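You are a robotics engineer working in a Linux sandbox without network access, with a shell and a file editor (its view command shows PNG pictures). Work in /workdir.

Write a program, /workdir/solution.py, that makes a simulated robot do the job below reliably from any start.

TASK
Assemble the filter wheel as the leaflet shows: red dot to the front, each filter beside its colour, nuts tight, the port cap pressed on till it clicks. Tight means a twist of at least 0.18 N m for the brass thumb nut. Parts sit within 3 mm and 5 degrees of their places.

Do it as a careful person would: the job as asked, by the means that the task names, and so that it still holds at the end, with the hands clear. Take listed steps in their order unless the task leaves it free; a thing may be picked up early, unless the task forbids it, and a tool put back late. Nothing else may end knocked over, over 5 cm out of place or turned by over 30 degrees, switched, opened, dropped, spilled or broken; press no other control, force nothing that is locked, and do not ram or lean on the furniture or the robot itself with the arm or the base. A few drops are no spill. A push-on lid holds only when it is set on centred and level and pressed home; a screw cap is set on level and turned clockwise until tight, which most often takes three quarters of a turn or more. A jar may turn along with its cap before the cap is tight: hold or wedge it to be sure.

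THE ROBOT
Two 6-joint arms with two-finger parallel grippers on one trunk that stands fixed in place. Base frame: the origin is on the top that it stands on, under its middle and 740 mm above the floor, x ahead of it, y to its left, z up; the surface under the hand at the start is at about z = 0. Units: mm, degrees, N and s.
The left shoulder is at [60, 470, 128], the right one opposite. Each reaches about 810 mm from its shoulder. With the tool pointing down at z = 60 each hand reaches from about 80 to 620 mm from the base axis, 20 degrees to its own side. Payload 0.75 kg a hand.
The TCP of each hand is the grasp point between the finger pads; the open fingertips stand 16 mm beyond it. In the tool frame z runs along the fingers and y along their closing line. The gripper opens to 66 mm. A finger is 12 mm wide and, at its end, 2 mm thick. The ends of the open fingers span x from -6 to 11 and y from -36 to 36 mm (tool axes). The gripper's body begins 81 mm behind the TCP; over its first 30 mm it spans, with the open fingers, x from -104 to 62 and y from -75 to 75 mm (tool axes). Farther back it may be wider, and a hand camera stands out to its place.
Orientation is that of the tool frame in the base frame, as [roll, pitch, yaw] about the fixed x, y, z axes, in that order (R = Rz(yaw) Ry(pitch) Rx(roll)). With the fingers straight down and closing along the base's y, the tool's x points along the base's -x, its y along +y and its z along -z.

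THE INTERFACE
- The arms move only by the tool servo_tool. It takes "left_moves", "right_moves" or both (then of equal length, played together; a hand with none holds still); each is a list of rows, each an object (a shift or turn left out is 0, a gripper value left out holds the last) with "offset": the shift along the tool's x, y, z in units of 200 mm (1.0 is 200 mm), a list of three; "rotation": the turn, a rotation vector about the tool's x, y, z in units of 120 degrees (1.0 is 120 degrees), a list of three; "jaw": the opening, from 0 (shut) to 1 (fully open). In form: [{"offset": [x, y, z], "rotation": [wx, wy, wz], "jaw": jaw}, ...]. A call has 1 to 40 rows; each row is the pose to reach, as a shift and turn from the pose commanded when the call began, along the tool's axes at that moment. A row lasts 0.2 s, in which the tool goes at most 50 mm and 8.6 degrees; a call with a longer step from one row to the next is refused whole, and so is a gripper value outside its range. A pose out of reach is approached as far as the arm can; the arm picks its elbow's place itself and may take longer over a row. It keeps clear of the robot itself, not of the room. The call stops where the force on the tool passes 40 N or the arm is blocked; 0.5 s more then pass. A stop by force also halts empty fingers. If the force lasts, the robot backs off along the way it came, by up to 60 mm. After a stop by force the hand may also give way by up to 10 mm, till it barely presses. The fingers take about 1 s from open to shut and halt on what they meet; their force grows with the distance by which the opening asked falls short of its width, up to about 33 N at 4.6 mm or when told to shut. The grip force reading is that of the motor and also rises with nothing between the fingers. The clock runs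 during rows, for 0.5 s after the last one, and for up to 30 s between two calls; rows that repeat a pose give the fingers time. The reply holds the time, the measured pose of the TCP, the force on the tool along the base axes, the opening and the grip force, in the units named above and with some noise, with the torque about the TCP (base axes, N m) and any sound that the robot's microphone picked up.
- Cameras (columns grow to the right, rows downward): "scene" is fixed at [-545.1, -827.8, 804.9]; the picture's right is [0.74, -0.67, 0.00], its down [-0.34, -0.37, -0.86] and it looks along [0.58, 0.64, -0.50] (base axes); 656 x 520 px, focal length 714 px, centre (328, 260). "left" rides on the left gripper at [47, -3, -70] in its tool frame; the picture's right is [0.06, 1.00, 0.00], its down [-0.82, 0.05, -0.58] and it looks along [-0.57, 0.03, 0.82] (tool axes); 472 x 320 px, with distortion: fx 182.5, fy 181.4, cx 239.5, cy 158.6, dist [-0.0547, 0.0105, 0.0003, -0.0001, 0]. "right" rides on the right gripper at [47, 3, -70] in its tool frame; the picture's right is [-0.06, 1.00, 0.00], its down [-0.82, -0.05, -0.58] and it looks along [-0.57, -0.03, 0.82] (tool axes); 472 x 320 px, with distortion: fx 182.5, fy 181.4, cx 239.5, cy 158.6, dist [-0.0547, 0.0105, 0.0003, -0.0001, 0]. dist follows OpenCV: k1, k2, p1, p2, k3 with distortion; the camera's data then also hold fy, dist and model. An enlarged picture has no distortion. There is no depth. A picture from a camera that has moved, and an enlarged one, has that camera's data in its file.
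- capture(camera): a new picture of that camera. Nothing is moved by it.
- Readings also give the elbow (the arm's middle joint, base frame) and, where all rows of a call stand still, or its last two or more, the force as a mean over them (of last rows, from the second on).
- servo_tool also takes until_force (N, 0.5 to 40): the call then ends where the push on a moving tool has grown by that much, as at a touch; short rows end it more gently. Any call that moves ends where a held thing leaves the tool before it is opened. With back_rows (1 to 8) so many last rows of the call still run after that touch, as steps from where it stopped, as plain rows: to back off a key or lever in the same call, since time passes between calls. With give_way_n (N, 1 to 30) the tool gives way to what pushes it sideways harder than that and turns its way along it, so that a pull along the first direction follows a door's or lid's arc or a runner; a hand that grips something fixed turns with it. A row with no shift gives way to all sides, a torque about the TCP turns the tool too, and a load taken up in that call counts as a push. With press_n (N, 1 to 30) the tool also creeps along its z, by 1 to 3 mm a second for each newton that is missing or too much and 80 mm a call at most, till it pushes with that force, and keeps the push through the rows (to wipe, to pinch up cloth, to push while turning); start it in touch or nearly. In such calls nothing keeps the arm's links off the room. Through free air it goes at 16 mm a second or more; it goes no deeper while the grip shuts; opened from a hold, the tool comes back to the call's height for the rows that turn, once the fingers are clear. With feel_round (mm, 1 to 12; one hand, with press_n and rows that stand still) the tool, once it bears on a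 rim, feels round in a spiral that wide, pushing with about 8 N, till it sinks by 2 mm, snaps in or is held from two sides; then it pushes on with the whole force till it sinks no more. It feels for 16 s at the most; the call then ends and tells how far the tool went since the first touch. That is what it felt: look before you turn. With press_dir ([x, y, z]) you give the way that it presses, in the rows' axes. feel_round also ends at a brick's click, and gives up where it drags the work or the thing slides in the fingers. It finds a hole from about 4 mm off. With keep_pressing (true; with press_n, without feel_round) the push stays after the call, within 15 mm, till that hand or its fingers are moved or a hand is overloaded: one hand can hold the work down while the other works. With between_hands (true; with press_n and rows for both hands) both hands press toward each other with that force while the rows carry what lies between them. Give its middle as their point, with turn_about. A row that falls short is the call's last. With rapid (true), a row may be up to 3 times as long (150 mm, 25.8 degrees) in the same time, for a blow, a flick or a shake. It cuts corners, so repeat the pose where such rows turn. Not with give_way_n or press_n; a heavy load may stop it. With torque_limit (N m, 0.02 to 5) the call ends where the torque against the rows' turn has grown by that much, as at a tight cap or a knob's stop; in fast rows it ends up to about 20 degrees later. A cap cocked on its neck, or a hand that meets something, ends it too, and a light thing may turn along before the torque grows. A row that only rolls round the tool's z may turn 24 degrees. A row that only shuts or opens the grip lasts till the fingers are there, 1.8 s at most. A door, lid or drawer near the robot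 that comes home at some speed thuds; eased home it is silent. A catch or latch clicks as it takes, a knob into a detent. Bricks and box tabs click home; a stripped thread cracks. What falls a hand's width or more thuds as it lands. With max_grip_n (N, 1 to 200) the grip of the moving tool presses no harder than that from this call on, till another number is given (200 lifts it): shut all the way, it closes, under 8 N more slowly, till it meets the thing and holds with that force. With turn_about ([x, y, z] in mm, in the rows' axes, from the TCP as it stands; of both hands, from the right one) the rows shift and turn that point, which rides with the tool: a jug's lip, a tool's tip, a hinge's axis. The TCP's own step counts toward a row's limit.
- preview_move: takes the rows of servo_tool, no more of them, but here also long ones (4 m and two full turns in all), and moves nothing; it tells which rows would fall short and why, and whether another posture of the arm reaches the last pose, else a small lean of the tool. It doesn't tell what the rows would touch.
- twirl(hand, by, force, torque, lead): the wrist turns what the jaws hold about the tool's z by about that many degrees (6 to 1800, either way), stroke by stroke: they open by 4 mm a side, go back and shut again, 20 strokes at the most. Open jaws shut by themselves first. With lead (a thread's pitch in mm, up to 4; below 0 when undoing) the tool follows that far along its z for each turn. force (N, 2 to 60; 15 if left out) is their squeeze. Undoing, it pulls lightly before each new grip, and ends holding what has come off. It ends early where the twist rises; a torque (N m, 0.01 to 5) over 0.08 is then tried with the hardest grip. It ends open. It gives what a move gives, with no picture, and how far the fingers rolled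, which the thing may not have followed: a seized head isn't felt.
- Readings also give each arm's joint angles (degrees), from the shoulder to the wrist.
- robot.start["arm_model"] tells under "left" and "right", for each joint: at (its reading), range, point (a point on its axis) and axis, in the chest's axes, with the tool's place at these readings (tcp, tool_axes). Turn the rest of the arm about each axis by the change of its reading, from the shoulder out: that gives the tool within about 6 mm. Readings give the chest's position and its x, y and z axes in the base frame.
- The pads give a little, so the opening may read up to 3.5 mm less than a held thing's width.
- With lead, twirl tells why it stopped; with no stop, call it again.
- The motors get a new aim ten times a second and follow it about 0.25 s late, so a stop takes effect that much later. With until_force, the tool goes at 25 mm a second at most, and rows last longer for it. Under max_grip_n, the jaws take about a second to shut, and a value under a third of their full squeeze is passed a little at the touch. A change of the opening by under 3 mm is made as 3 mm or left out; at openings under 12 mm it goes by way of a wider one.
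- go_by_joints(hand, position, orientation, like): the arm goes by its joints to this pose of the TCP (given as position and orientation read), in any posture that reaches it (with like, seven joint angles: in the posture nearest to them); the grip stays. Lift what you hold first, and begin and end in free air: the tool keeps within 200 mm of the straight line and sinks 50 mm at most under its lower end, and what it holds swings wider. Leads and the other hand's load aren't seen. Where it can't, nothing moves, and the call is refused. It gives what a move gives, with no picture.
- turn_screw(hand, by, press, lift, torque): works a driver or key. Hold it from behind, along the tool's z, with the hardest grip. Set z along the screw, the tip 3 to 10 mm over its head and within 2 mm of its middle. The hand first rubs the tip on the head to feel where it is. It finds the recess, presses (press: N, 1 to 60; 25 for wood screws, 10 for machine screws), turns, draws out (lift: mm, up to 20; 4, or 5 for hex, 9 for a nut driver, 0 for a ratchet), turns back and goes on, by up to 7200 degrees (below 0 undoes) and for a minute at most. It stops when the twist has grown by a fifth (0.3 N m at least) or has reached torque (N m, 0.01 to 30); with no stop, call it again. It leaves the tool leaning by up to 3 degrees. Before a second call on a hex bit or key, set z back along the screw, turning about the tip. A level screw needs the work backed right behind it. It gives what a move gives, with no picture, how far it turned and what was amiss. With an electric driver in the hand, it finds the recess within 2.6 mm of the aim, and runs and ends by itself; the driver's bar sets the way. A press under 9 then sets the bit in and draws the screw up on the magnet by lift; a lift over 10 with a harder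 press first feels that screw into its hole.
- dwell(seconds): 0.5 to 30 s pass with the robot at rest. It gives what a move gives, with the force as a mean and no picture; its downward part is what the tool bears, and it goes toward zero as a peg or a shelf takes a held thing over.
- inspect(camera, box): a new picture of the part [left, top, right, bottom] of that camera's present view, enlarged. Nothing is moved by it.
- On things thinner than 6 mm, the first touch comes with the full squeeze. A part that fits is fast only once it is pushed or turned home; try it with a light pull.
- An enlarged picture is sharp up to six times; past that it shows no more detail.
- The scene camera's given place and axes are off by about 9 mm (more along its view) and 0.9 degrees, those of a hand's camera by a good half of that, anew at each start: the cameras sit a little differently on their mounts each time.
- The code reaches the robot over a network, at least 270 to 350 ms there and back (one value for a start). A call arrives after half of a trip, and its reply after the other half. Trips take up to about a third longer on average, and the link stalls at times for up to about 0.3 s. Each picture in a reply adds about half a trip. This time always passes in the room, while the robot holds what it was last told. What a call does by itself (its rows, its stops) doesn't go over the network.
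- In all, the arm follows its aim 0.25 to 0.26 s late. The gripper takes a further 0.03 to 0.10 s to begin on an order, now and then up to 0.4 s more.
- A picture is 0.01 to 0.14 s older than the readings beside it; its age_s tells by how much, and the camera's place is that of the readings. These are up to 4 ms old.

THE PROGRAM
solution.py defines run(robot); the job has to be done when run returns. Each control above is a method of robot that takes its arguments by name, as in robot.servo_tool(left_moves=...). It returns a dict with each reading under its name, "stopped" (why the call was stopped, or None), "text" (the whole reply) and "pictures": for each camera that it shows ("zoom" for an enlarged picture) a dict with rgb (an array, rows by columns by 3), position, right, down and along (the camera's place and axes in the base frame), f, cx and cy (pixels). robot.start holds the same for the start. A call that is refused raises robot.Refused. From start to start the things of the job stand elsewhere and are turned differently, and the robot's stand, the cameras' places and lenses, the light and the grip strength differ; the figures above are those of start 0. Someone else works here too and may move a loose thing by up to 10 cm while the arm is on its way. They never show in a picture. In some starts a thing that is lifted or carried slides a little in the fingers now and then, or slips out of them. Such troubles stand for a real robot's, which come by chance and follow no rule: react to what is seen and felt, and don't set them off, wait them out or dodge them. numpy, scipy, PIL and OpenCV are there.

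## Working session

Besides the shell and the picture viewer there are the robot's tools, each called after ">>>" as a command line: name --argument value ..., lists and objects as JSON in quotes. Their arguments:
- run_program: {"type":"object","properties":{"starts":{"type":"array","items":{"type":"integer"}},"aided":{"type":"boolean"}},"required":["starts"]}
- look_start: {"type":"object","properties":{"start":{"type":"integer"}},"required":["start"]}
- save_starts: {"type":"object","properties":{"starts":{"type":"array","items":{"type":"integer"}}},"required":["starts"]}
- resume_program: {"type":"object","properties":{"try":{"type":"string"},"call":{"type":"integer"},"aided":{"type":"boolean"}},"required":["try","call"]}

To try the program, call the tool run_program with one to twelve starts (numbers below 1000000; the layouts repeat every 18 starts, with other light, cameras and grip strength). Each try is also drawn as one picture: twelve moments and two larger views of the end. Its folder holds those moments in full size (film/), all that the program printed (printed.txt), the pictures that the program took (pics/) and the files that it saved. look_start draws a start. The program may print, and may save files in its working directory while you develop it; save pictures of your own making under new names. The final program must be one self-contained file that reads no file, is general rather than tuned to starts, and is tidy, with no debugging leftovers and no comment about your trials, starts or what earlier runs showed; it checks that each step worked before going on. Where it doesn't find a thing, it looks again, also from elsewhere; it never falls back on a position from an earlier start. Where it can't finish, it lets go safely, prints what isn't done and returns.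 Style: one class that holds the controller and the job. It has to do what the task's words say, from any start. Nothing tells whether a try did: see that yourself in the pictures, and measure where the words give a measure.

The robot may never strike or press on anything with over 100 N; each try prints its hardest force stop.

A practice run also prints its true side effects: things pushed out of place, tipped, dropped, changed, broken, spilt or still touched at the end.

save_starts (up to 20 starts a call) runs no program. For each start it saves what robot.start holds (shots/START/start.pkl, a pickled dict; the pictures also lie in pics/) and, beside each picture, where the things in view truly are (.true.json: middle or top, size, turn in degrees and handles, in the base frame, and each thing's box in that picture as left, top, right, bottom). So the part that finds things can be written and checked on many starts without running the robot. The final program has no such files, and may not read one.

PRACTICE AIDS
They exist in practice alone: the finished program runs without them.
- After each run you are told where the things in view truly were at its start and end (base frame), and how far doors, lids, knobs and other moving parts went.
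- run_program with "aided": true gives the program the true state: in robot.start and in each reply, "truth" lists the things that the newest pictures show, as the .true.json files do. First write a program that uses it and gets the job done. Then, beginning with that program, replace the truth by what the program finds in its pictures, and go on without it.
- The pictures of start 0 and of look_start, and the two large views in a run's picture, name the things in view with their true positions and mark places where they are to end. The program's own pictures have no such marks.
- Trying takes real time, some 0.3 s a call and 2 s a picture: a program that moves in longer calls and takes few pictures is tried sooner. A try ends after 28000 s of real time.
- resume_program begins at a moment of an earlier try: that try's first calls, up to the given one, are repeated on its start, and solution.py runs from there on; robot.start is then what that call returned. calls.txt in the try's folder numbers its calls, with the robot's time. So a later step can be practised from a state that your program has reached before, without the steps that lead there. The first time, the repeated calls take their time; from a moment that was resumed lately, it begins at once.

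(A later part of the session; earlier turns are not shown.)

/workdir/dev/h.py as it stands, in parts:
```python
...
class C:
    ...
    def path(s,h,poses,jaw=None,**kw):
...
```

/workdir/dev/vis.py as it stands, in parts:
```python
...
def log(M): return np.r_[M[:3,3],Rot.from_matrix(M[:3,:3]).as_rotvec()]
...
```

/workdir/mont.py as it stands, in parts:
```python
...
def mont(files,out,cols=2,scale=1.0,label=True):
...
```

```bash
cd /workdir; cat dev/vis.py; cat dev/fitbase.py; cat dev/fitparts.py
```

```text
import numpy as np, cv2
from scipy.spatial.transform import Rotation as Rot
def T(R=None,p=(0,0,0)):
    M=np.eye(4); M[:3,3]=p
    if R is not None: M[:3,:3]=R
    return M
def inv(M): return T(M[:3,:3].T,-M[:3,:3].T@M[:3,3])
def app(M,P): return np.asarray(P,float)@M[:3,:3].T+M[:3,3]
def twist(x): return T(Rot.from_rotvec(x[3:]).as_matrix(),x[:3])
def log(M): return np.r_[M[:3,3],Rot.from_matrix(M[:3,:3]).as_rotvec()]
def campose(p): return T(Rot.from_matrix(np.array([p['right'],p['down'],p['along']]).T).as_matrix(),p['position'])
def proj(p,X):
    x=X[...,:2]/np.maximum(X[...,2:],1e-3)
    if 'dist' in p:
        k1,k2,p1,p2,k3=p['dist']; r2=np.minimum((x*x).sum(-1),4); a,b=x[...,0],x[...,1]
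        g=1+r2*(k1+r2*(k2+r2*k3))
        x=np.stack([a*g+2*p1*a*b+p2*(r2+2*a*a),b*g+p1*(r2+2*b*b)+2*p2*a*b],-1)
    return x*[p['f'],p.get('fy',p['f'])]+[p['cx']+OFF,p['cy']+OFF]
OFF=-0.5
def circle(x,y,z,r,n=24,a0=0,a1=360):
    a=np.radians(a0+(a1-a0)*(np.arange(n)+.5)/n); c,s=np.cos(a),np.sin(a)
    return np.c_[x+r*c,y+r*s,z+0*a,-s,c,0*a]
def line(a,b,n=10):
    a=np.array(a,float);b=np.array(b,float); t=((np.arange(n)+.5)/n)[:,None]
    return np.c_[a+(b-a)*t,np.tile((b-a)/np.linalg.norm(b-a),(n,1))]
def sides(x,y,z0,z1,r,eye,n=6):
    d=eye[:2]-[x,y]; L=np.linalg.norm(d); a=np.arctan2(d[1],d[0]); b=np.arccos(min(r/L,1)); o=[]
    for sg in (1,-1):
        p=[x+r*np.cos(a+sg*b),y+r*np.sin(a+sg*b)]
        o.append(line(p+[z0],p+[z1],n))
    return np.vstack(o)
def hid(P,eye,cyls):
    d=eye-P; out=np.zeros(len(P),bool)
    for x,y,z0,z1,r in cyls:
        t0=np.maximum((z0-P[:,2])/d[:,2],0); t1=(z1-P[:,2])/d[:,2]
        q=P[:,:2]-[x,y]; t=np.clip(-(q*d[:,:2]).sum(1)/((d[:,:2]**2).sum(1)+1e-9),t0,np.maximum(t1,t0))
        out|=(t1>t0+1e-4)&(np.linalg.norm(q+t[:,None]*d[:,:2],axis=1)<r-0.03)
    return out
def through(P,eye,x,y,z,r):
    d=eye-P; q=P+d*((z-P[:,2])/d[:,2])[:,None]
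    return np.hypot(q[:,0]-x,q[:,1]-y)<r
def measure(p,M,E,rng,mask=None):
    X=app(M,E[:,:3]); u=proj(p,X); t=proj(p,X+0.1*E[:,3:6]@M[:3,:3].T)-u
    t/=np.linalg.norm(t,axis=1)[:,None]+1e-9; n=np.c_[t[:,1],-t[:,0]]
    img=p['rgb'].astype(np.float32); s=np.arange(-rng-1.5,rng+1.51,0.5)
    prof=0
    for k in (-1,0,1):
        g=(u[:,None]+s[None,:,None]*n[:,None]+k*t[:,None]).astype(np.float32)
        prof=prof+cv2.remap(img,g[...,0],g[...,1],cv2.INTER_CUBIC,borderMode=cv2.BORDER_REPLICATE)/3
    G=np.linalg.norm(prof[:,4:]-prof[:,:-4]+prof[:,3:-1]-prof[:,1:-3],axis=2); s=s[2:-2]
    pk=(G[:,1:-1]>G[:,:-2])&(G[:,1:-1]>=G[:,2:])
    sc=np.where(pk,np.minimum(G[:,1:-1],120)*np.exp(-.5*(s[1:-1]/(0.6*rng))**2),0); j=sc.argmax(1)+1; i=np.arange(len(u))
    a,b,c=G[i,j-1],G[i,j],G[i,j+1]; off=s[j]+0.25*(a-c)/np.minimum(a-2*b+c,-1e-6)
    H,W=img.shape[:2]
    ok=(sc.max(1)>0)&(b>20)&(u[:,0]>2)&(u[:,0]<W-3)&(u[:,1]>2)&(u[:,1]<H-3)&(X[:,2]>5)
    if mask is not None: ok&=~mask[np.clip(u[:,1].round().astype(int),0,H-1),np.clip(u[:,0].round().astype(int),0,W-1)]
    return u+off[:,None]*n,n,ok
def draw(p,M,E,k=3,ok=None,img=None,col=(0,255,0)):
    im=cv2.resize(p['rgb'][:,:,::-1],None,fx=k,fy=k,interpolation=cv2.INTER_CUBIC) if img is None else img
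    u=proj(p,app(M,E[:,:3]))
    for i,(a,b) in enumerate((u+.5)*k-.5):
        if abs(a)<1e4 and abs(b)<1e4: cv2.circle(im,(int(a*16),int(b*16)),14,col if ok is None or ok[i] else (0,0,255),-1,cv2.LINE_AA,4)
    return im
from scipy.optimize import least_squares
def bundle(pics,Ms,model,dims,free,rngs=(8,5,3,2,1.5),masks=None,share=None,prior=0.0):
    """Ms: cam<-obj per pose; share[i]= pose index of picture i"""
    share=share or list(range(len(pics))); dims=dict(dims); Ms=list(Ms)
    for rng in rngs:
        obs=[]
        for i,p in enumerate(pics):
            M=Ms[share[i]]; eye=inv(M)[:3,3]; E,v=model(dims,eye)
            q,n,ok=measure(p,M,E,rng*(1.5 if 'dist' not in p and rng>2 else 1),None if masks is None else masks[i]); obs.append((q,n,ok&v,eye))
        def res(x):
            d=dict(dims); d.update({k:dims[k]+x[j] for j,k in enumerate(free)}); r=[]
            for i,p in enumerate(pics):
                q,n,ok,eye=obs[i]; k=len(free)+6*share[i]
                M=Ms[share[i]]@twist(x[k:k+6]*[1,1,1,.01,.01,.01]); E,_=model(d,eye)
                r.append(((proj(p,app(M,E[ok,:3]))-q[ok])*n[ok]).sum(1))
            return np.concatenate(r+[x*0.02])
        s=least_squares(res,np.zeros(len(free)+6*len(Ms)),loss='cauchy',f_scale=rng/5,max_nfev=12)
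        x=s.x
        for j,k in enumerate(free): dims[k]+=x[j]
        Ms=[M@twist(x[len(free)+6*i:][:6]*[1,1,1,.01,.01,.01]) for i,M in enumerate(Ms)]
    print('n',len(s.fun),'mad',np.median(abs(s.fun))*1.48)
    return Ms,dims,obs
def darkmask(p,k=7):
    g=cv2.GaussianBlur(p['rgb'],(0,0),1).max(2)<60
    n,l,st,_=cv2.connectedComponentsWithStats(g.astype(np.uint8)); H,W=g.shape
    m=np.isin(l,[i for i in range(1,n) if st[i,4]>1500 and st[i,1]+st[i,3]>H*.7])
    return cv2.dilate(m.astype(np.uint8),np.ones((k,k)))>0
def pjac(p,M,P,n):
    X=app(M,P); u=proj(p,X)
    g=np.stack([((proj(p,X+e*.01)-u)*n).sum(1)/.01 for e in np.eye(3)],1)@M[:3,:3]
    return u,np.c_[g,np.cross(P,g)]
def bundle(pics,Ms,model,dims,free,rngs=(8,5,3,2,1.5),masks=None,share=None,prior=np.array([.02,.02,.02,2,2,2]),quiet=False):
    share=share or list(range(len(pics))); dims=dict(dims); Ms=list(Ms); nf=len(free); N=nf+6*len(Ms)
    for rng in rngs:
        obs=[]
        for i,p in enumerate(pics):
            M=Ms[share[i]]; eye=inv(M)[:3,3]; E,v=model(dims,eye)
            q,n,ok=measure(p,M,E,rng*(max(1,p['f']/300) if rng>2 else 1),None if masks is None else masks[i]); obs.append((q,n,ok&v,eye))
        Jd=[]
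        for i,p in enumerate(pics):
            q,n,ok,eye=obs[i]; M=Ms[share[i]]; u=proj(p,app(M,model(dims,eye)[0][ok,:3]))
            Jd.append(np.array([((proj(p,app(M,model({**dims,k:dims[k]+.01},eye)[0][ok,:3]))-u)*n[ok]).sum(1)/.01 for k in free]).T.reshape(len(u),nf))
        for it in range(5):
            H=np.diag(np.r_[[.01]*nf,np.tile(prior**2,len(Ms))]); b=np.zeros(N); rr=[]
            for i,p in enumerate(pics):
                q,n,ok,eye=obs[i]; u,Jp=pjac(p,Ms[share[i]],model(dims,eye)[0][ok,:3],n[ok]); r=((q[ok]-u)*n[ok]).sum(1)
                w=1/(1+(r/(rng/5*(max(1,p['f']/300) if rng>2 else 1)))**2); Jm=np.c_[Jd[i],Jp]; ix=np.r_[0:nf,nf+6*share[i]+np.arange(6)]
                H[np.ix_(ix,ix)]+=Jm.T@(Jm*w[:,None]); b[ix]+=Jm.T@(w*r); rr.append(r)
            x=np.linalg.solve(H,b)
            for j,k in enumerate(free): dims[k]+=x[j]
            Ms=[M@twist(x[nf+6*i:][:6]) for i,M in enumerate(Ms)]
    rr=np.concatenate(rr)
    if not quiet: print('n',len(rr),'mad',round(np.median(abs(rr))*1.48,3))
    return Ms,dims,obs
def coarse(p,M,model,d0,lim=6,st=.4):
    E,v=model(d0,inv(M)[:3,3]); H,W=p['rgb'].shape[:2]
    g=cv2.GaussianBlur(p['rgb'].astype(np.float32),(0,0),1.5*max(1,p['f']/300)); gx=cv2.Sobel(g,-1,1,0); gy=cv2.Sobel(g,-1,0,1); best=(-1,)
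    X=app(M,E[v,:3]); t=proj(p,X+.1*E[v,3:]@M[:3,:3].T)-proj(p,X); t/=np.linalg.norm(t,axis=1)[:,None]
    for a in np.arange(-lim,lim+.1,st):
      for b in np.arange(-lim,lim+.1,st):
        M2=twist(np.radians([0,0,0,a,b,0]))@M; u=proj(p,app(M2,E[v,:3])).round().astype(int).clip(0,[W-1,H-1])
        sc=np.minimum(np.linalg.norm(gx[u[:,1],u[:,0]]*t[:,1:]-gy[u[:,1],u[:,0]]*t[:,:1],axis=1),80).sum()
        if sc>best[0]: best=(sc,M2,a,b)
    return best[1]
def getpics(run,f):
    import pickle
    L=pickle.load(open(run+'/log.pkl','rb')); P=[];sh=[];st=[]
    for n,k,r,t in L:
        if n in('capture','inspect') and t and f(t):
            if n=='capture': st.append((r.get('_state'),t))
            P.append(list(r['pictures'].values())[0]); sh.append(len(st)-1)
    return P,sh,st
def show(d): print({k:round(float(v),2) for k,v in d.items()})
import sys; sys.path[:0]=['dev','.']
from h import *; from vis import *; import vis; from mont import mont
np.set_printoptions(precision=2,suppress=True,linewidth=200)
d0=dict(xf=-74,xb=78,hy=74,ez=-1,pr=14,pi=11,px=-41,pz=2,t0=-71.4,t1=-60.5,tw=6,fx=-60.6,fy=60.6,bx=66.3,r=6,sr=2.9,tr=2,h1=36,h2=49,ar=6,at=4.6,ah=31)
def model(d,eye):
    ez=d['ez']
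    E=[line([d['xf'],-70,ez],[d['xf'],70,ez],20),line([d['xb'],-70,ez],[d['xb'],70,ez],20),line([-70,d['hy'],ez],[70,d['hy'],ez],20),line([-70,-d['hy'],ez],[70,-d['hy'],ez],20)]
    v=[np.full(20,eye[0]>d['xf']),np.full(20,eye[0]<d['xb']),np.full(20,eye[1]<d['hy']),np.full(20,eye[1]>-d['hy'])]
    E+=[circle(d['px'],0,d['pz'],d['pr']),circle(d['px'],0,d['pz'],d['pi']),line([d['t0'],0,0],[d['t1'],d['tw'],0],6)[1:-1],line([d['t0'],0,0],[d['t1'],-d['tw'],0],6)[1:-1],line([d['t1'],d['tw'],0],[d['t1'],-d['tw'],0],6)[1:-1]]
    cy=[(0,0,0,d['ah']-1.5,d['ar'])]
    for x,y in ((d['fx'],d['fy']),(d['fx'],-d['fy']),(d['bx'],0)):
        E+=[sides(x,y,2,d['h1']-2,d['r'],eye,8),sides(x,y,d['h1']+1,d['h2']-2,d['sr'],eye,4),circle(x,y,d['h1'],d['r'],12),circle(x,y,0,d['r'],12),circle(x,y,d['h2'],d['tr'],8)]
        cy+=[(x,y,0,d['h1'],d['r']),(x,y,0,d['h2']-1,d['sr'])]
    E+=[sides(0,0,2,d['ah']-2,d['ar'],eye,8),circle(0,0,d['ah'],d['at'],12,-120,120),circle(0,0,d['ah']-(d['ar']-d['at']),d['ar'],12,-120,120)]
    E=np.vstack(E); v=np.concatenate(v); return E,~hid(E[:,:3],eye,cy)&np.r_[v,np.ones(len(E)-len(v),bool)]
B=T(None,[304,69,24])
if __name__=='__main__':
    p1,s1,_=getpics('runs/006_start1',lambda t:t[0]=='base'); p2,s2,_=getpics('runs/007_start1',lambda t:t[0] in('post','shaft'))
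    pics=p1+p2; sh=s1+[s+7 for s in s2]
    Ms=[coarse(p,inv(campose(p))@B,model,d0) for p in pics[::2]]
    masks=[darkmask(p) for p in pics]
    Ms,d,obs=bundle(pics[::2],Ms,model,d0,[],masks=masks[::2],rngs=(8,5,3))
    for off in (0,-0.5):
        vis.OFF=off
        Ms,d,obs=bundle(pics,Ms,model,d0,[k for k in d0 if k not in('hy',)],masks=masks,share=sh,rngs=(3,3,2,1.5,1.5)); show(d)
    for M,p in zip(Ms,pics[::2]):
        C=B@inv(M); print(C[:3,3]-p['position'],Rot.from_matrix(C[:3,:3]@campose(p)[:3,:3].T).as_rotvec(degrees=True))
    mont([draw(p,Ms[i//2],model(d,obs[i][3])[0][obs[i][2]],2) for i,p in enumerate(pics) if i in (15,17,19,21)],'/tmp/a.png',2)
import sys; sys.path[:0]=['dev','.']
from fitbase import *
Ms,Q,X,K=pickle.load(open('/tmp/play.pkl','rb'))
x=np.array([-1.31,6.34,-0.39,0.61,-0.47,0.39,-0.95,-0.34,-3.16,3.18,-0.99,-2.25,0.62,-0.16,0.,0.18])
X2=X@twist(x[9:15]*[1,1,1,.01745,.01745,.01745])
def truecam(st):
    q=K.ik(*pose(st,'left'),np.radians(np.array(st['left_joint angles'])[J])); p,R,_=K.fk(q+np.radians(x[3:9])); return T(R,p)@X2
run='runs/007_start1'
def wheel(d,eye):
    z=d['z']; E=[circle(0,0,z,d['R'],64),circle(0,0,z-d['th'],d['R'],64),circle(0,0,d['hz'],d['hr'],24),line([d['t0'],0,d['hz']],[d['t1'],d['tw'],d['hz']],5)[1:-1],line([d['t0'],0,d['hz']],[d['t1'],-d['tw'],d['hz']],5)[1:-1],line([d['t1'],d['tw'],d['hz']],[d['t1'],-d['tw'],d['hz']],5)[1:-1],circle(0,0,d['hz'],d['br'],12,-120,120),line([d['fl'],-4,d['hz']],[d['fl'],4,d['hz']],4)]
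    V=[np.ones(len(e),bool) for e in E]; V[1]=~hid(E[1][:,:3],eye,[(0,0,z-d['th'],z,d['R'])])
    for k in range(8):
        c,s=-np.cos(k*np.pi/4),-np.sin(k*np.pi/4)
        e=[circle(d['dR']*c,d['dR']*s,z,d['dr'],10),circle(d['dR']*c,d['dR']*s,z,d['di'],10),circle(42*c,42*s,z,d['pr'],24),circle(42*c,42*s,z-d['ld'],d['lr'],24),circle(42*c,42*s,z-d['ld'],d['wr'],24),circle(42*c,42*s,z-d['cd'],d['wr'],24)]
        E+=e; V+=[np.ones(10,bool),np.ones(10,bool)&(k<7),np.ones(24,bool)&(k>0)]+[through(f[:,:3],eye,42*c,42*s,z,d['pr']-.8)&(k>0) for f in e[3:]]
    E=np.vstack(E); return E,np.concatenate(V)&~hid(E[:,:3],eye,[(0,0,z,d['hz'],d['hr'])])
dw=dict(z=8,R=58.5,th=7,hz=22,hr=13,t0=-12,t1=-5,tw=3.5,br=6.3,fl=-3.8,dR=21.6,dr=4.9,di=4.2,pr=13.7,ld=6,lr=10.5,wr=12.8,cd=1)
def cover(d,eye):
    z=d['z'];E=[line([-74,-70,z],[-74,70,z],12),line([78,-70,z],[78,70,z],12),line([-70,74,z],[70,74,z],12),line([-70,-74,z],[70,-74,z],12)]
    E+=[circle(0,0,d['kz'],d['kr']),sides(0,0,z+6,d['kz']-1,d['kr'],eye),circle(0,0,d['kb'],d['kr']),circle(-42,0,d['pz'],d['pr']),circle(-42,0,d['pz'],d['pi']),circle(-42,0,d['fz'],d['fr']),circle(-42,0,d['fz0'],d['fr'])]
    cy=[(0,0,d['kb'],d['kz'],d['kr']),(-42,0,0,d['pz'],d['pr']),(-42,0,d['fz0'],d['fz'],d['fr'])]
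    for x,y in ((-62,62),(-62,-62),(d['bx'],0)):
        E+=[circle(x,y,d['ez'],d['er'],16),circle(x,y,d['ez0'],d['er'],16),circle(x,y,d['ez'],d['ei'],12)]; cy+=[(x,y,d['ez0'],d['ez'],d['er'])]
    E=np.vstack(E); return E,~hid(E[:,:3],eye,cy)
dc=dict(z=4,kz=26,kr=15,kb=8,pz=16,pr=14,pi=11,fz=7,fr=17,fz0=4,bx=68,ez=4.5,ez0=0.5,er=7.5,ei=3.5)
def rnd(d,eye):
    E=[circle(0,0,d['h'],d['r'],48),circle(0,0,0,d['r'],48),sides(0,0,1,d['h']-1,d['r'],eye,8)]
    if 'ri' in d: E.append(circle(0,0,d['h'],d['ri'],24))
    E=np.vstack(E); return E,~hid(E[:,:3],eye,[(0,0,0,d['h'],d['r'])])
if __name__=='__main__':
  ims=[]
  P,sh,st=getpics(run,lambda t:t[0]=='wheel'); W=T(Rz(222),[248,-110,0]); idx=[sh.index(i) for i in range(5)]
  for a in (-9,-6,-3,0,3,6):
    W=T(Rz(222+a),[248,-110,0]); Ms=[coarse(P[i],inv(campose(P[i]))@W,wheel,dw,5) for i in idx]; mk=[darkmask(p)&False for p in P]
    Ms,d,obs=bundle([P[i] for i in idx],Ms,wheel,dw,[],rngs=(5,3,2))
    if a==-9 or sum(o[2].sum() for o in obs)>best[0]: best=(sum(o[2].sum() for o in obs),Ms)
  Ms,d,obs=bundle(P,best[1],wheel,dw,[k for k in dw if k!='z'],share=sh,rngs=(3,2,2,1.5,1.5)); show(d)
  for i in (4,11): ims.append(draw(P[i],Ms[sh[i]],wheel(d,obs[i][3])[0][obs[i][2]],2))
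  print([np.round((campose(P[i])@M)[:3,3],1) for i,M in zip(idx,Ms)])
  P,sh,st=getpics(run,lambda t:t[0]=='cover'); W=T(Rz(127),[139,219.5,0])
  Ms=[coarse(P[2*i],inv(truecam(s[0]))@W,cover,dc,2,.2) for i,s in enumerate(st)]
  Ms,d,obs=bundle(P,Ms,cover,dc,[],share=sh,rngs=(3,2),masks=[darkmask(p) for p in P])
  Ms,d,obs=bundle(P,Ms,cover,dc,[k for k in dc if k!='kz'],share=sh,rngs=(3,2,2,1.5,1.5),masks=[darkmask(p) for p in P]); show(d)
  for i in (1,3): ims.append(draw(P[i],Ms[sh[i]],cover(d,obs[i][3])[0][obs[i][2]],2))
  print([np.round((truecam(s[0])@M)[:3,3],1) for s,M in zip(st,Ms)])
  for name,pos,d0 in (('nut',[350,283,0],dict(r=12.7,h=14,ri=3.2)),('cap',[356,346,0],dict(r=17,h=12)),('cell',[436,169,0],dict(r=12.5,h=15,ri=10))):
    P,sh,st=getpics(run,lambda t:t[0]==name); P=P[1::2]
    Ms=[coarse(P[i],inv(truecam(s[0]))@T(None,pos),rnd,d0,3,.2) for i,s in enumerate(st)]
    Ms,d,obs=bundle(P,Ms,rnd,d0,[k for k in d0 if k!='r'],rngs=(3,2,2,1.5),prior=np.array([.02,.02,.02,20,20,20])); show(d)
    print([(np.round((truecam(s[0])@M)[:3,3],1),np.round((truecam(s[0])@M)[:3,2],3)) for s,M in zip(st,Ms)])
  mont(ims,'/tmp/a.png',2)
```

```bash
cd /workdir; cat dev/cal.py; cat dev/cal2.py; cat dev/fitfing2.py; cat solution.py
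```

```text
import sys; sys.path[:0]=['dev','.']
from fitbase import *
d1={'xf': -75.7, 'xb': 79.5, 'hy': 75.55, 'ez': -1.93, 'pr': 14.1, 'pi': 10.21, 'px': -42.1, 'pz': 1.26, 't0': -72.9, 't1': -61.4, 'tw': 6.66, 'fx': -62, 'fy': 62, 'bx': 67.9, 'r': 5.96, 'sr': 2.98, 'tr': 1.92, 'h1': 34.91, 'h2': 49.65, 'ar': 5.9, 'at': 4.55, 'ah': 32.4}
def sweep(p,C,B,lim,st,yaws):
    E,v=model(d1,(inv(B)@C)[:3,3]); E=E[v][::2]; H,W=p['rgb'].shape[:2]
    g=cv2.GaussianBlur(p['rgb'].astype(np.float32),(0,0),1.5*max(1,p['f']/300)); gx=cv2.Sobel(g,-1,1,0); gy=cv2.Sobel(g,-1,0,1); best=(-1,)
    a=np.arange(-lim,lim+.1,st); G=np.stack(np.meshgrid(a,a,[0]),-1).reshape(-1,1,3)
    for y in yaws:
        M=inv(C)@B@T(Rz(y)); X=app(M,E[:,:3]); t=proj(p,X+.1*E[:,3:]@M[:3,:3].T)-proj(p,X); t/=np.linalg.norm(t,axis=1)[:,None]
        u=proj(p,app(M,E[:,:3]+G)).round().astype(int).clip(0,[W-1,H-1])
        sc=np.minimum(np.linalg.norm(gx[u[...,1],u[...,0]]*t[:,1:]-gy[u[...,1],u[...,0]]*t[:,:1],axis=-1),60).sum(1); i=sc.argmax()
        if sc[i]>best[0]: best=(sc[i],M@T(None,G[i,0]))
    return best[1]
def info(p,M,ob):
    q,n,ok,eye=ob; u,Jp=pjac(p,M,model(d1,eye)[0][ok,:3],n[ok]); r=((q[ok]-u)*n[ok]).sum(1); w=1/(1+(r/.4)**2)
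    return Jp.T@(Jp*w[:,None]),(abs(r)<.7).sum()/max(1,len(r)),len(r)
out={}
for run,B0 in (('runs/010_start22',[280,106,24]),('runs/010_start31',[292,-138,24])):
  L=pickle.load(open(run+'/log.pkl','rb')); r0=L[0][2]
  for h in ('left','right'):
    K=Kin(r0['arm_model'][h]); X=inv(T(*pose(r0,h)[::-1]))@campose(r0['pictures'][h])
    P,sh,st=getpics(run,lambda t:t[:2]==('cal',h)); Q=[]
    for i,s in enumerate(st):
        F=campose(P[2*i])@inv(X); Q.append(K.ik(F[:3,3],F[:3,:3],np.radians(np.array(s[0][h+'_joint angles'])[J])))
    def cam(x,q): p,R,_=K.fk(q+np.radians(x[3:9])); return T(R,p)@X@twist(x[9:15]*[1,1,1,.01745,.01745,.01745])
    def base(x): return T(Rz(x[2]),B0+np.r_[x[:2],0])
    x=np.zeros(15); res=[]
    for rnd in range(2):
      res=[]
      for i,q in enumerate(Q):
        pp=P[2*i:2*i+2]; mk=[darkmask(p) for p in pp]
        M=sweep(pp[0],cam(x,q),base(x),*((39,3,range(-12,13,3)) if rnd==0 else (6,1.5,[0])))
        M,_,_=bundle(pp[:1],[M],model,d1,[],masks=mk,rngs=(6,4,3) if rnd==0 else (3,),quiet=True,prior=np.array([.1,.1,.1,20,20,20]))
        Mf,_,obf=bundle(pp[:1],M,model,d1,[],masks=mk,rngs=(2,1.5),quiet=True)
        M,_,ob=bundle(pp[1:],M,model,d1,[],masks=mk[1:],rngs=(3,2,1.5),quiet=True)
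        res.append((q,M[0],*info(pp[1],M[0],ob[0]),Mf[0],*info(pp[0],Mf[0],obf[0])))
      def f(x): return np.r_[np.concatenate([log(inv(inv(cam(x,r[0]))@base(x))@r[1])*[1,1,1,150,150,150] for r in res if r[3]>.6]),x*.05]
      x=least_squares(f,x,loss='cauchy').x
    print(run,h,x,'\n',np.array([r[3] for r in res]))
    out[run,h]=(K,X,B0,x,res)
pickle.dump(out,open('/tmp/cal.pkl','wb'))
import sys; sys.path[:0]=['dev','.']
from fitbase import *
out=pickle.load(open('/tmp/cal.pkl','rb'))
def torque(K,q):
    p,R,Jm=K.fk(q); A=Jm[3:].T; 
    Rr=np.eye(3);t=np.zeros(3);P=[]
    from kin import rv
    for i in range(6):
        P.append(Rr@K.pt[i]+t); Ri=rv(K.ax[i]*(q[i]-K.at[i])); t=t+Rr@(K.pt[i]-Ri@K.pt[i]); Rr=Rr@Ri
    ms=[(1,.7,P[1]*.2+P[2]*.8),(2,.6,P[2]*.6+P[4]*.4),(3,.4,P[4]),(5,.8,p-120*R[:,2])]
    return np.array([sum(m*A[i]@np.cross(c-P[i],[0,0,-9.81e-3]) for j,m,c in ms if j>=i) for i in range(6)])
for mode in ('const','comp','comp+scale','full'):
 print(mode)
 for key,(K,X,B0,x0,res) in out.items():
    res=[r for r in res if r[3]>.6]; tq=[torque(K,r[0]) for r in res]; ix=5 if mode=='full' else 1
    W=[np.linalg.cholesky(np.linalg.inv(np.linalg.inv(r[ix+1]/1.**2+np.eye(6)*1e-3)+np.diag([.1,.1,.1,1e-3,1e-3,1e-3])**2)).T for r in res]
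    def f(x,raw=False):
        o=[]
        for r,t,w in zip(res,tq,W):
            dq=x[3:9]+(t*[0,x[15],x[16],x[17],x[17],0] if mode!='const' else 0)
            p,R,_=K.fk(r[0]+np.radians(dq)); C=T(R,p)@X@twist(x[9:15]*[1,1,1,.01745,.01745,.01745]); M=r[ix].copy()
            if mode in('comp+scale','full'): M[:3,3]*=1+x[18]/100
            e=log(inv(T(Rz(x[2]),B0+np.r_[x[:2],0]))@C@M); o.append(e*[1,1,1,57.3,57.3,57.3] if raw else w@e)
        return np.array(o) if raw else np.r_[np.ravel(o),x*np.r_[[.05]*3,[.3]*6,[.2]*3,[1.5]*3,[1]*3,.3]]
    s=least_squares(f,np.r_[x0,0,0,0,0],loss='soft_l1'); e=f(s.x,True)
    print(key[0][-2:],key[1],len(res),round(s.cost,1),s.x[:3],s.x[3:9],s.x[9:15],s.x[15:],'\n     rms',np.median(abs(e),0)*1.48)
import sys; sys.path[:0]=['dev','.']
from fitparts import *
P,sh,st=getpics(run,lambda t:t[0]=='jaw')
gaps=[s[0]['left_finger_gap'] for s in st]
X3=T(None,[0,0,-2.9])@X2; print(X3[:3,3])
def ray(p,u,v):
    if 'dist' in p:
        x=cv2.undistortPoints(np.array([[[u+.5,v+.5]]],float),np.array([[p['f'],0,p['cx']],[0,p['fy'],p['cy']],[0,0,1]]),p['dist'])[0,0]
    else: x=[(u+.5-p['cx'])/p['f'],(v+.5-p['cy'])/p['f']]
    return X3[:3,:3]@[x[0],x[1],1]
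def tri(obs):
    A=[];b=[]
    for i,s,u,v in obs:
        r=ray(P[i],u,v); r/=np.linalg.norm(r); N=np.eye(3)-np.outer(r,r); A.append(N@np.diag([1,s,1])); b.append(N@(X3[:3,3]-[0,s*gaps[sh[i]]/2,0]))
    return np.linalg.lstsq(np.vstack(A),np.concatenate(b),rcond=None)[:2]
print('knee',tri([(0,-1,45,169),(0,1,427,180),(4,-1,(1140-944)/2,165),(4,1,(1680-944)/2,175)]))
print('innerbase',tri([(0,-1,110,305),(0,1,347,314),(4,-1,(1290-944)/2,305),(4,1,(1518-944)/2,314)]))
def fing(d,g):
    E=[]
    for s in (1,-1):
        f=lambda x,y,z:[x,s*(g/2+y),z]
        a=f(d['x1'],d['y1'],d['z1']); b=f(d['x2'],d['y1'],d['z1']); o=f(d['x1'],d['yo'],d['z1'])
        E+=[line(a,b,10)[1:-1],line(o,f(d['x3'],d['y3'],-10),24)[1:],line(b,f(d['x4'],d['y4'],-40),24)[1:],line(a,o,5)[2:-2]]
    return np.vstack(E)
d=dict(x1=8.75,y1=0,z1=16,x2=-1.4,yo=1.3,x3=15,y3=15,x4=-10,y4=1.5)
M=inv(X3); use=[0,1,2,3,4,5,6]
for rng in (14,8,4,2,1.5,1.5):
    obs=[measure(P[i],M,fing(d,gaps[sh[i]]),rng if 'dist' in P[i] or rng<3 else rng*2) for i in use]
    ks=list(d)
    def res(x):
        dd=dict(zip(ks,x)); return np.concatenate([((proj(P[i],app(M,fing(dd,gaps[sh[i]])[:,:3]))-q)*n).sum(1)[ok] for i,(q,n,ok) in zip(use,obs)])
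    s=least_squares(res,list(d.values()),loss='cauchy',f_scale=rng/4); d=dict(zip(ks,s.x)); print(len(s.fun),np.median(abs(s.fun)))
show(d)
for i,(q,n,ok) in zip(use,obs):
    r=((proj(P[i],app(M,fing(d,gaps[sh[i]])[:,:3]))-q)*n).sum(1); r[~ok]=np.nan
    print(i,gaps[sh[i]],np.array([np.nanmean(r[a+o:b+o]) for o in (0,55) for a,b in ((0,8),(8,31),(31,54))]))
import sys; sys.path.insert(0,'/workdir/dev')
from h import *
import cv2
def findbase(p):
    xs,ys=np.arange(100,500,4.),np.arange(-350,350,4.); X,Y=np.meshgrid(xs,ys,indexing='ij')
    d=np.stack([X,Y,24+0*X],-1)-p['position']; z=d@p['along']
    im=cv2.remap(p['rgb'],(p['cx']+p['f']*(d@p['right'])/z).astype('f4'),(p['cy']+p['f']*(d@p['down'])/z).astype('f4'),1).astype('f4')
    im/=np.percentile(im.reshape(-1,3),70,axis=0); hsv=cv2.cvtColor(im,cv2.COLOR_RGB2HSV)
    m=((abs(hsv[...,0]-205)<15)&(hsv[...,1]>.2)&(hsv[...,2]<.8)).astype('f4'); s=cv2.blur(cv2.blur(m,(38,38)),(9,9))
    i,j=np.unravel_index(s.argmax(),s.shape); return np.array([xs[i],ys[j],24])
def run(robot):
    c=A(robot); rs=np.random.RandomState(1)
    try:
        c.to('right',[250,-430,200],0); c.to('left',[250,430,200],0)
        c.robot.tag=('scene',); B=findbase(c.cap('scene')['pictures']['scene']); print(B); c.zoom('scene',B,120)
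        for h,sg in (('left',1),('right',-1)):
            n=0
            while n<22:
                near=n<10
                p=np.r_[B[:2]+rs.uniform(-1,1,2)*(70 if near else 300),rs.uniform(110,150) if near else rs.uniform(95,220)]
                if not(170<p[0]<400) or sg*p[1]<-200 or sg*p[1]>380 or np.linalg.norm(p+[0,0,72]-[60,470*sg,0])>595: 
                    if rs.rand()<.002: n+=1
                    continue
                yaw=np.degrees(np.arctan2(B[1]-p[1],B[0]-p[0]))+rs.uniform(-10,10); yaw=(yaw+sg*60+180)%360-180-sg*60
                q=c.solve(h,p,yaw,Rx(rs.uniform(-6,6))@Ry(rs.uniform(-6,6)))
                if abs(q[5])>2.9 or q[2]<.35: continue
                n+=1; c.robot.tag=('cal',h,n); jaw=1 if n%4 else .7
                c.goq(h,q,jaw=jaw,hold=3); c.cap(h); c.zoom(h,B,100)
            c.to(h,[250,sg*250,130],0)
            for jaw in (1,.66,.33):
                c.robot.tag=('jaw',h); c.to(h,[200,sg*250,130],0,jaw=jaw,hold=5); c.cap(h); c.robot.inspect(camera=h,box=[140,100,340,236])
            c.to(h,[250,sg*430,200],0,jaw=1)
    finally: c.robot.save()
```

View /workdir/start0/pics/000_scene.png

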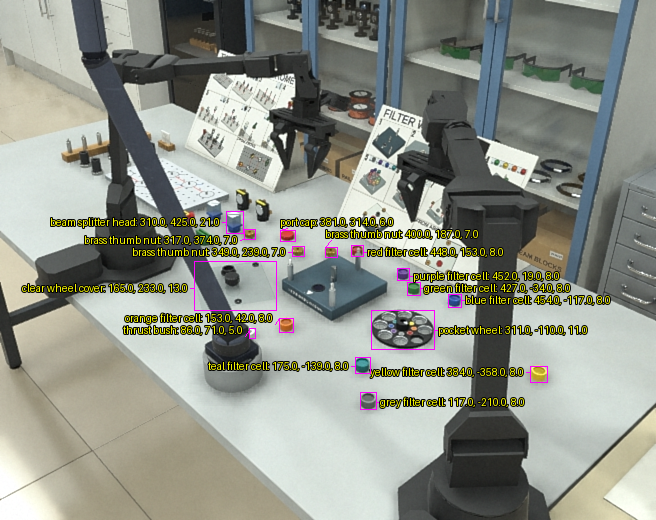

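```bash
cd /workdir; cat mont.py; cat dev/colors.py | head -50; ls shots/1 shots/1/pics; cat shots/1/pics/*scene.true.json | head -c 2500; ls runs/007_start1 runs/007_start1/pics | head -30
```

```text
import sys,cv2,numpy as np
def mont(files,out,cols=2,scale=1.0,label=True):
    ims=[cv2.imread(f) if isinstance(f,str) else f for f in files]
    if scale!=1: ims=[cv2.resize(i,None,fx=scale,fy=scale,interpolation=cv2.INTER_AREA if scale<1 else cv2.INTER_CUBIC) for i in ims]
    H=max(i.shape[0] for i in ims);W=max(i.shape[1] for i in ims)
    rows=(len(ims)+cols-1)//cols
    M=np.zeros((rows*H,cols*W,3),np.uint8)
    for k,i in enumerate(ims):
        i=i.copy()
        if label and isinstance(files[k],str): cv2.putText(i,files[k].split('/')[-1][:-4] if 'shots' not in files[k] else files[k].split('/')[1],(3,14),0,0.5,(0,0,255),1)
        M[k//cols*H:k//cols*H+i.shape[0],k%cols*W:k%cols*W+i.shape[1]]=i
    cv2.imwrite(out,M)
if __name__=='__main__':
    mont(sys.argv[4:],sys.argv[1],int(sys.argv[2]),float(sys.argv[3]))
import sys; sys.path[:0]=['dev','.']
from vis import *; import json,pickle,glob,collections; from mont import mont
np.set_printoptions(precision=2,suppress=True,linewidth=200)
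S=collections.defaultdict(list); crops=collections.defaultdict(list)
for s in range(54):
    d=pickle.load(open(f'shots/{s}/start.pkl','rb'))
    for c,p in d['pictures'].items():
        img=p['rgb']; H,W=img.shape[:2]
        for t in json.load(open(f'shots/{s}/pics/000_{c}.true.json'))['things']:
            if 'box' not in t or not any(k in t['name'] for k in ('cell','nut','cap','bush')): continue
            l,tp,r,b=t['box']
            if l<12 or tp<12 or r>W-12 or b>H-12 or r-l<10 or b-tp<10: continue
            u,v=(l+r)//2,(tp+b)//2; w=max(2,int(min(r-l,b-tp)*.3))
            bg=np.median(img[max(v-30,0):v+30,max(u-30,0):u+30].reshape(-1,3),0)
            if bg.min()<90: continue
            col=np.median(img[v-w:v+w+1,u-w:u+w+1].reshape(-1,3),0)/bg
            hsv=cv2.cvtColor(col.astype(np.float32)[None,None],cv2.COLOR_RGB2HSV)[0,0]
            if hsv[0]>320: hsv[0]-=360
            S[t['name']].append(hsv); k=max(r-l,b-tp)
            if u-k>0 and v-k>0: crops[t['name']].append(cv2.resize(img[v-k:v+k,u-k:u+k,::-1],(56,56),interpolation=cv2.INTER_CUBIC))
for k,v in S.items(): print(k,len(v),*[np.percentile(np.array(v)[:,i],[1,10,50,90,99]) for i in range(3)])
mont([im for k,v in crops.items() for im in v[::max(1,len(v)//30)][:30]],'/tmp/a.png',30)
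shots/1:
left.png
pics
right.png
scene.png
start.pkl

shots/1/pics:
000_left.json
000_left.png
000_left.true.json
000_right.json
000_right.png
000_right.true.json
000_scene.json
000_scene.png
000_scene.true.json
{"time_s": 0.0, "things": [{"name": "thrust bush", "centre": [466.0, 34.0, 5.0], "size": [22.0, 22.0, 10.0], "yaw": -103.0, "tilt": 0, "foot_top_z": [0.0, 10.0], "box": [365, 204, 378, 216]}, {"name": "pocket wheel", "centre": [248.0, -110.0, 11.0], "size": [117.0, 117.0, 22.0], "yaw": 132.0, "tilt": 0, "foot_top_z": [0.0, 22.0], "box": [314, 307, 390, 377]}, {"name": "red filter cell", "centre": [389.0, -86.0, 8.0], "size": [25.0, 25.0, 15.0], "yaw": -80.0, "tilt": 0, "foot_top_z": [0.0, 15.0], "box": [389, 265, 405, 282]}, {"name": "orange filter cell", "centre": [467.0, -166.0, 8.0], "size": [25.0, 25.0, 15.0], "yaw": 99.0, "tilt": 0, "foot_top_z": [0.0, 15.0], "box": [456, 263, 473, 280]}, {"name": "yellow filter cell", "centre": [131.0, -249.0, 8.0], "size": [25.0, 25.0, 15.0], "yaw": 106.0, "tilt": 0, "foot_top_z": [0.0, 15.0], "box": [363, 447, 382, 469]}, {"name": "green filter cell", "centre": [361.0, 170.0, 8.0], "size": [25.0, 25.0, 15.0], "yaw": 172.0, "tilt": 0, "foot_top_z": [0.0, 15.0], "box": [269, 196, 283, 211]}, {"name": "teal filter cell", "centre": [383.0, -192.0, 8.0], "size": [25.0, 25.0, 15.0], "yaw": -151.0, "tilt": 0, "foot_top_z": [0.0, 15.0], "box": [439, 304, 457, 323]}, {"name": "blue filter cell", "centre": [370.0, -266.0, 8.0], "size": [25.0, 25.0, 15.0], "yaw": 175.0, "tilt": 0, "foot_top_z": [0.0, 15.0], "box": [473, 338, 492, 357]}, {"name": "purple filter cell", "centre": [436.0, 169.0, 8.0], "size": [25.0, 25.0, 15.0], "yaw": -116.0, "tilt": 0, "foot_top_z": [0.0, 15.0], "box": [298, 173, 312, 188]}, {"name": "grey filter cell",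 "centre": [456.0, -237.0, 8.0], "size": [25.0, 25.0, 15.0], "yaw": -118.0, "tilt": 0, "foot_top_z": [0.0, 15.0]}, {"name": "clear wheel cover", "centre": [138.0, 221.0, 13.0], "size": [148.0, 152.0, 26.0], "yaw": 37.0, "tilt": 0, "foot_top_z": [0.0, 26.0], "box": [105, 227, 214, 307]}, {"name": "brass thumb nut", "centre": [350.0, 283.0, 7.0], "size": [26.0, 26.0, 14.0], "yaw": -98.0, "tilt": 0, "foot_top_z": [0.0, 14.0], "box": [221, 168, 236, 182]}, {"name": "brass thumb nut", "centre": [390.0, 224.0, 7.0], "size": [26.0, 26.0, 14.0], "yaw": -119.0, "tilt": 0, "foot_top_z": [0.0, 14.0], "box": [259, 172, 274, 186]}, {"name": "brass thumb nut", "centre": [299.0, 269.0, 7.0], "size": [26.0, 26.0, 14.0], "yaw": -89.0, "tilt": 0, "foot_top_z": [0.0, 14.0], "box": [206, 187, 221, 202]}, {"name": "port cap", "centre": [356.0, 346.0, 6.0], "size": [34.0, 34.0, 12.0], "yaw": -115.0, "tilt": 0, "foot_truns/007_start1:
calls.txt
film
film.png
log.pkl
pics
printed.txt
solution.py

runs/007_start1/pics:
000_left.json
000_left.png
000_right.json
000_right.png
000_scene.json
000_scene.png
005_left.json
005_left.png
007_left.json
007_left.png
009_left.json
009_left.png
012_left.json
012_left.png
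014_left.json
014_left.png
016_left.json
016_left.png
019_left.json
019_left.png
```

```bash
cd /workdir; cat > /tmp/v.py <<'E'
import sys; sys.path[:0]=['dev','.']
from vis import *; from mont import mont
import pickle
L=pickle.load(open('runs/007_start1/log.pkl','rb'))
ims=[];seen={}
for n,k,r,t in L:
    if n in('capture','inspect') and t:
        seen.setdefault((t[0],n),[]).append(list(r['pictures'].values())[0]['rgb'][:,:,::-1])
print({k:len(v) for k,v in seen.items()})
keys=[('wheel','capture'),('wheel','inspect'),('cover','capture'),('cover','inspect'),('nut','capture'),('nut','inspect'),('cell','capture'),('cell','inspect'),('cap','inspect'),('shaft','inspect'),('post','capture'),('jaw','capture')]
mont([seen[k][0] for k in keys if k in seen],'/tmp/a.png',3)
E
python3 /tmp/v.py
```

```text
{('play', 'capture'): 24, ('jaw', 'capture'): 6, ('jaw', 'inspect'): 3, ('cover', 'capture'): 2, ('cover', 'inspect'): 2, ('nut', 'capture'): 2, ('nut', 'inspect'): 2, ('cap', 'capture'): 2, ('cap', 'inspect'): 2, ('cell', 'capture'): 2, ('cell', 'inspect'): 2, ('post', 'capture'): 2, ('post', 'inspect'): 2, ('shaft', 'capture'): 2, ('shaft', 'inspect'): 2, ('wheel', 'capture'): 5, ('wheel', 'inspect'): 10}
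```

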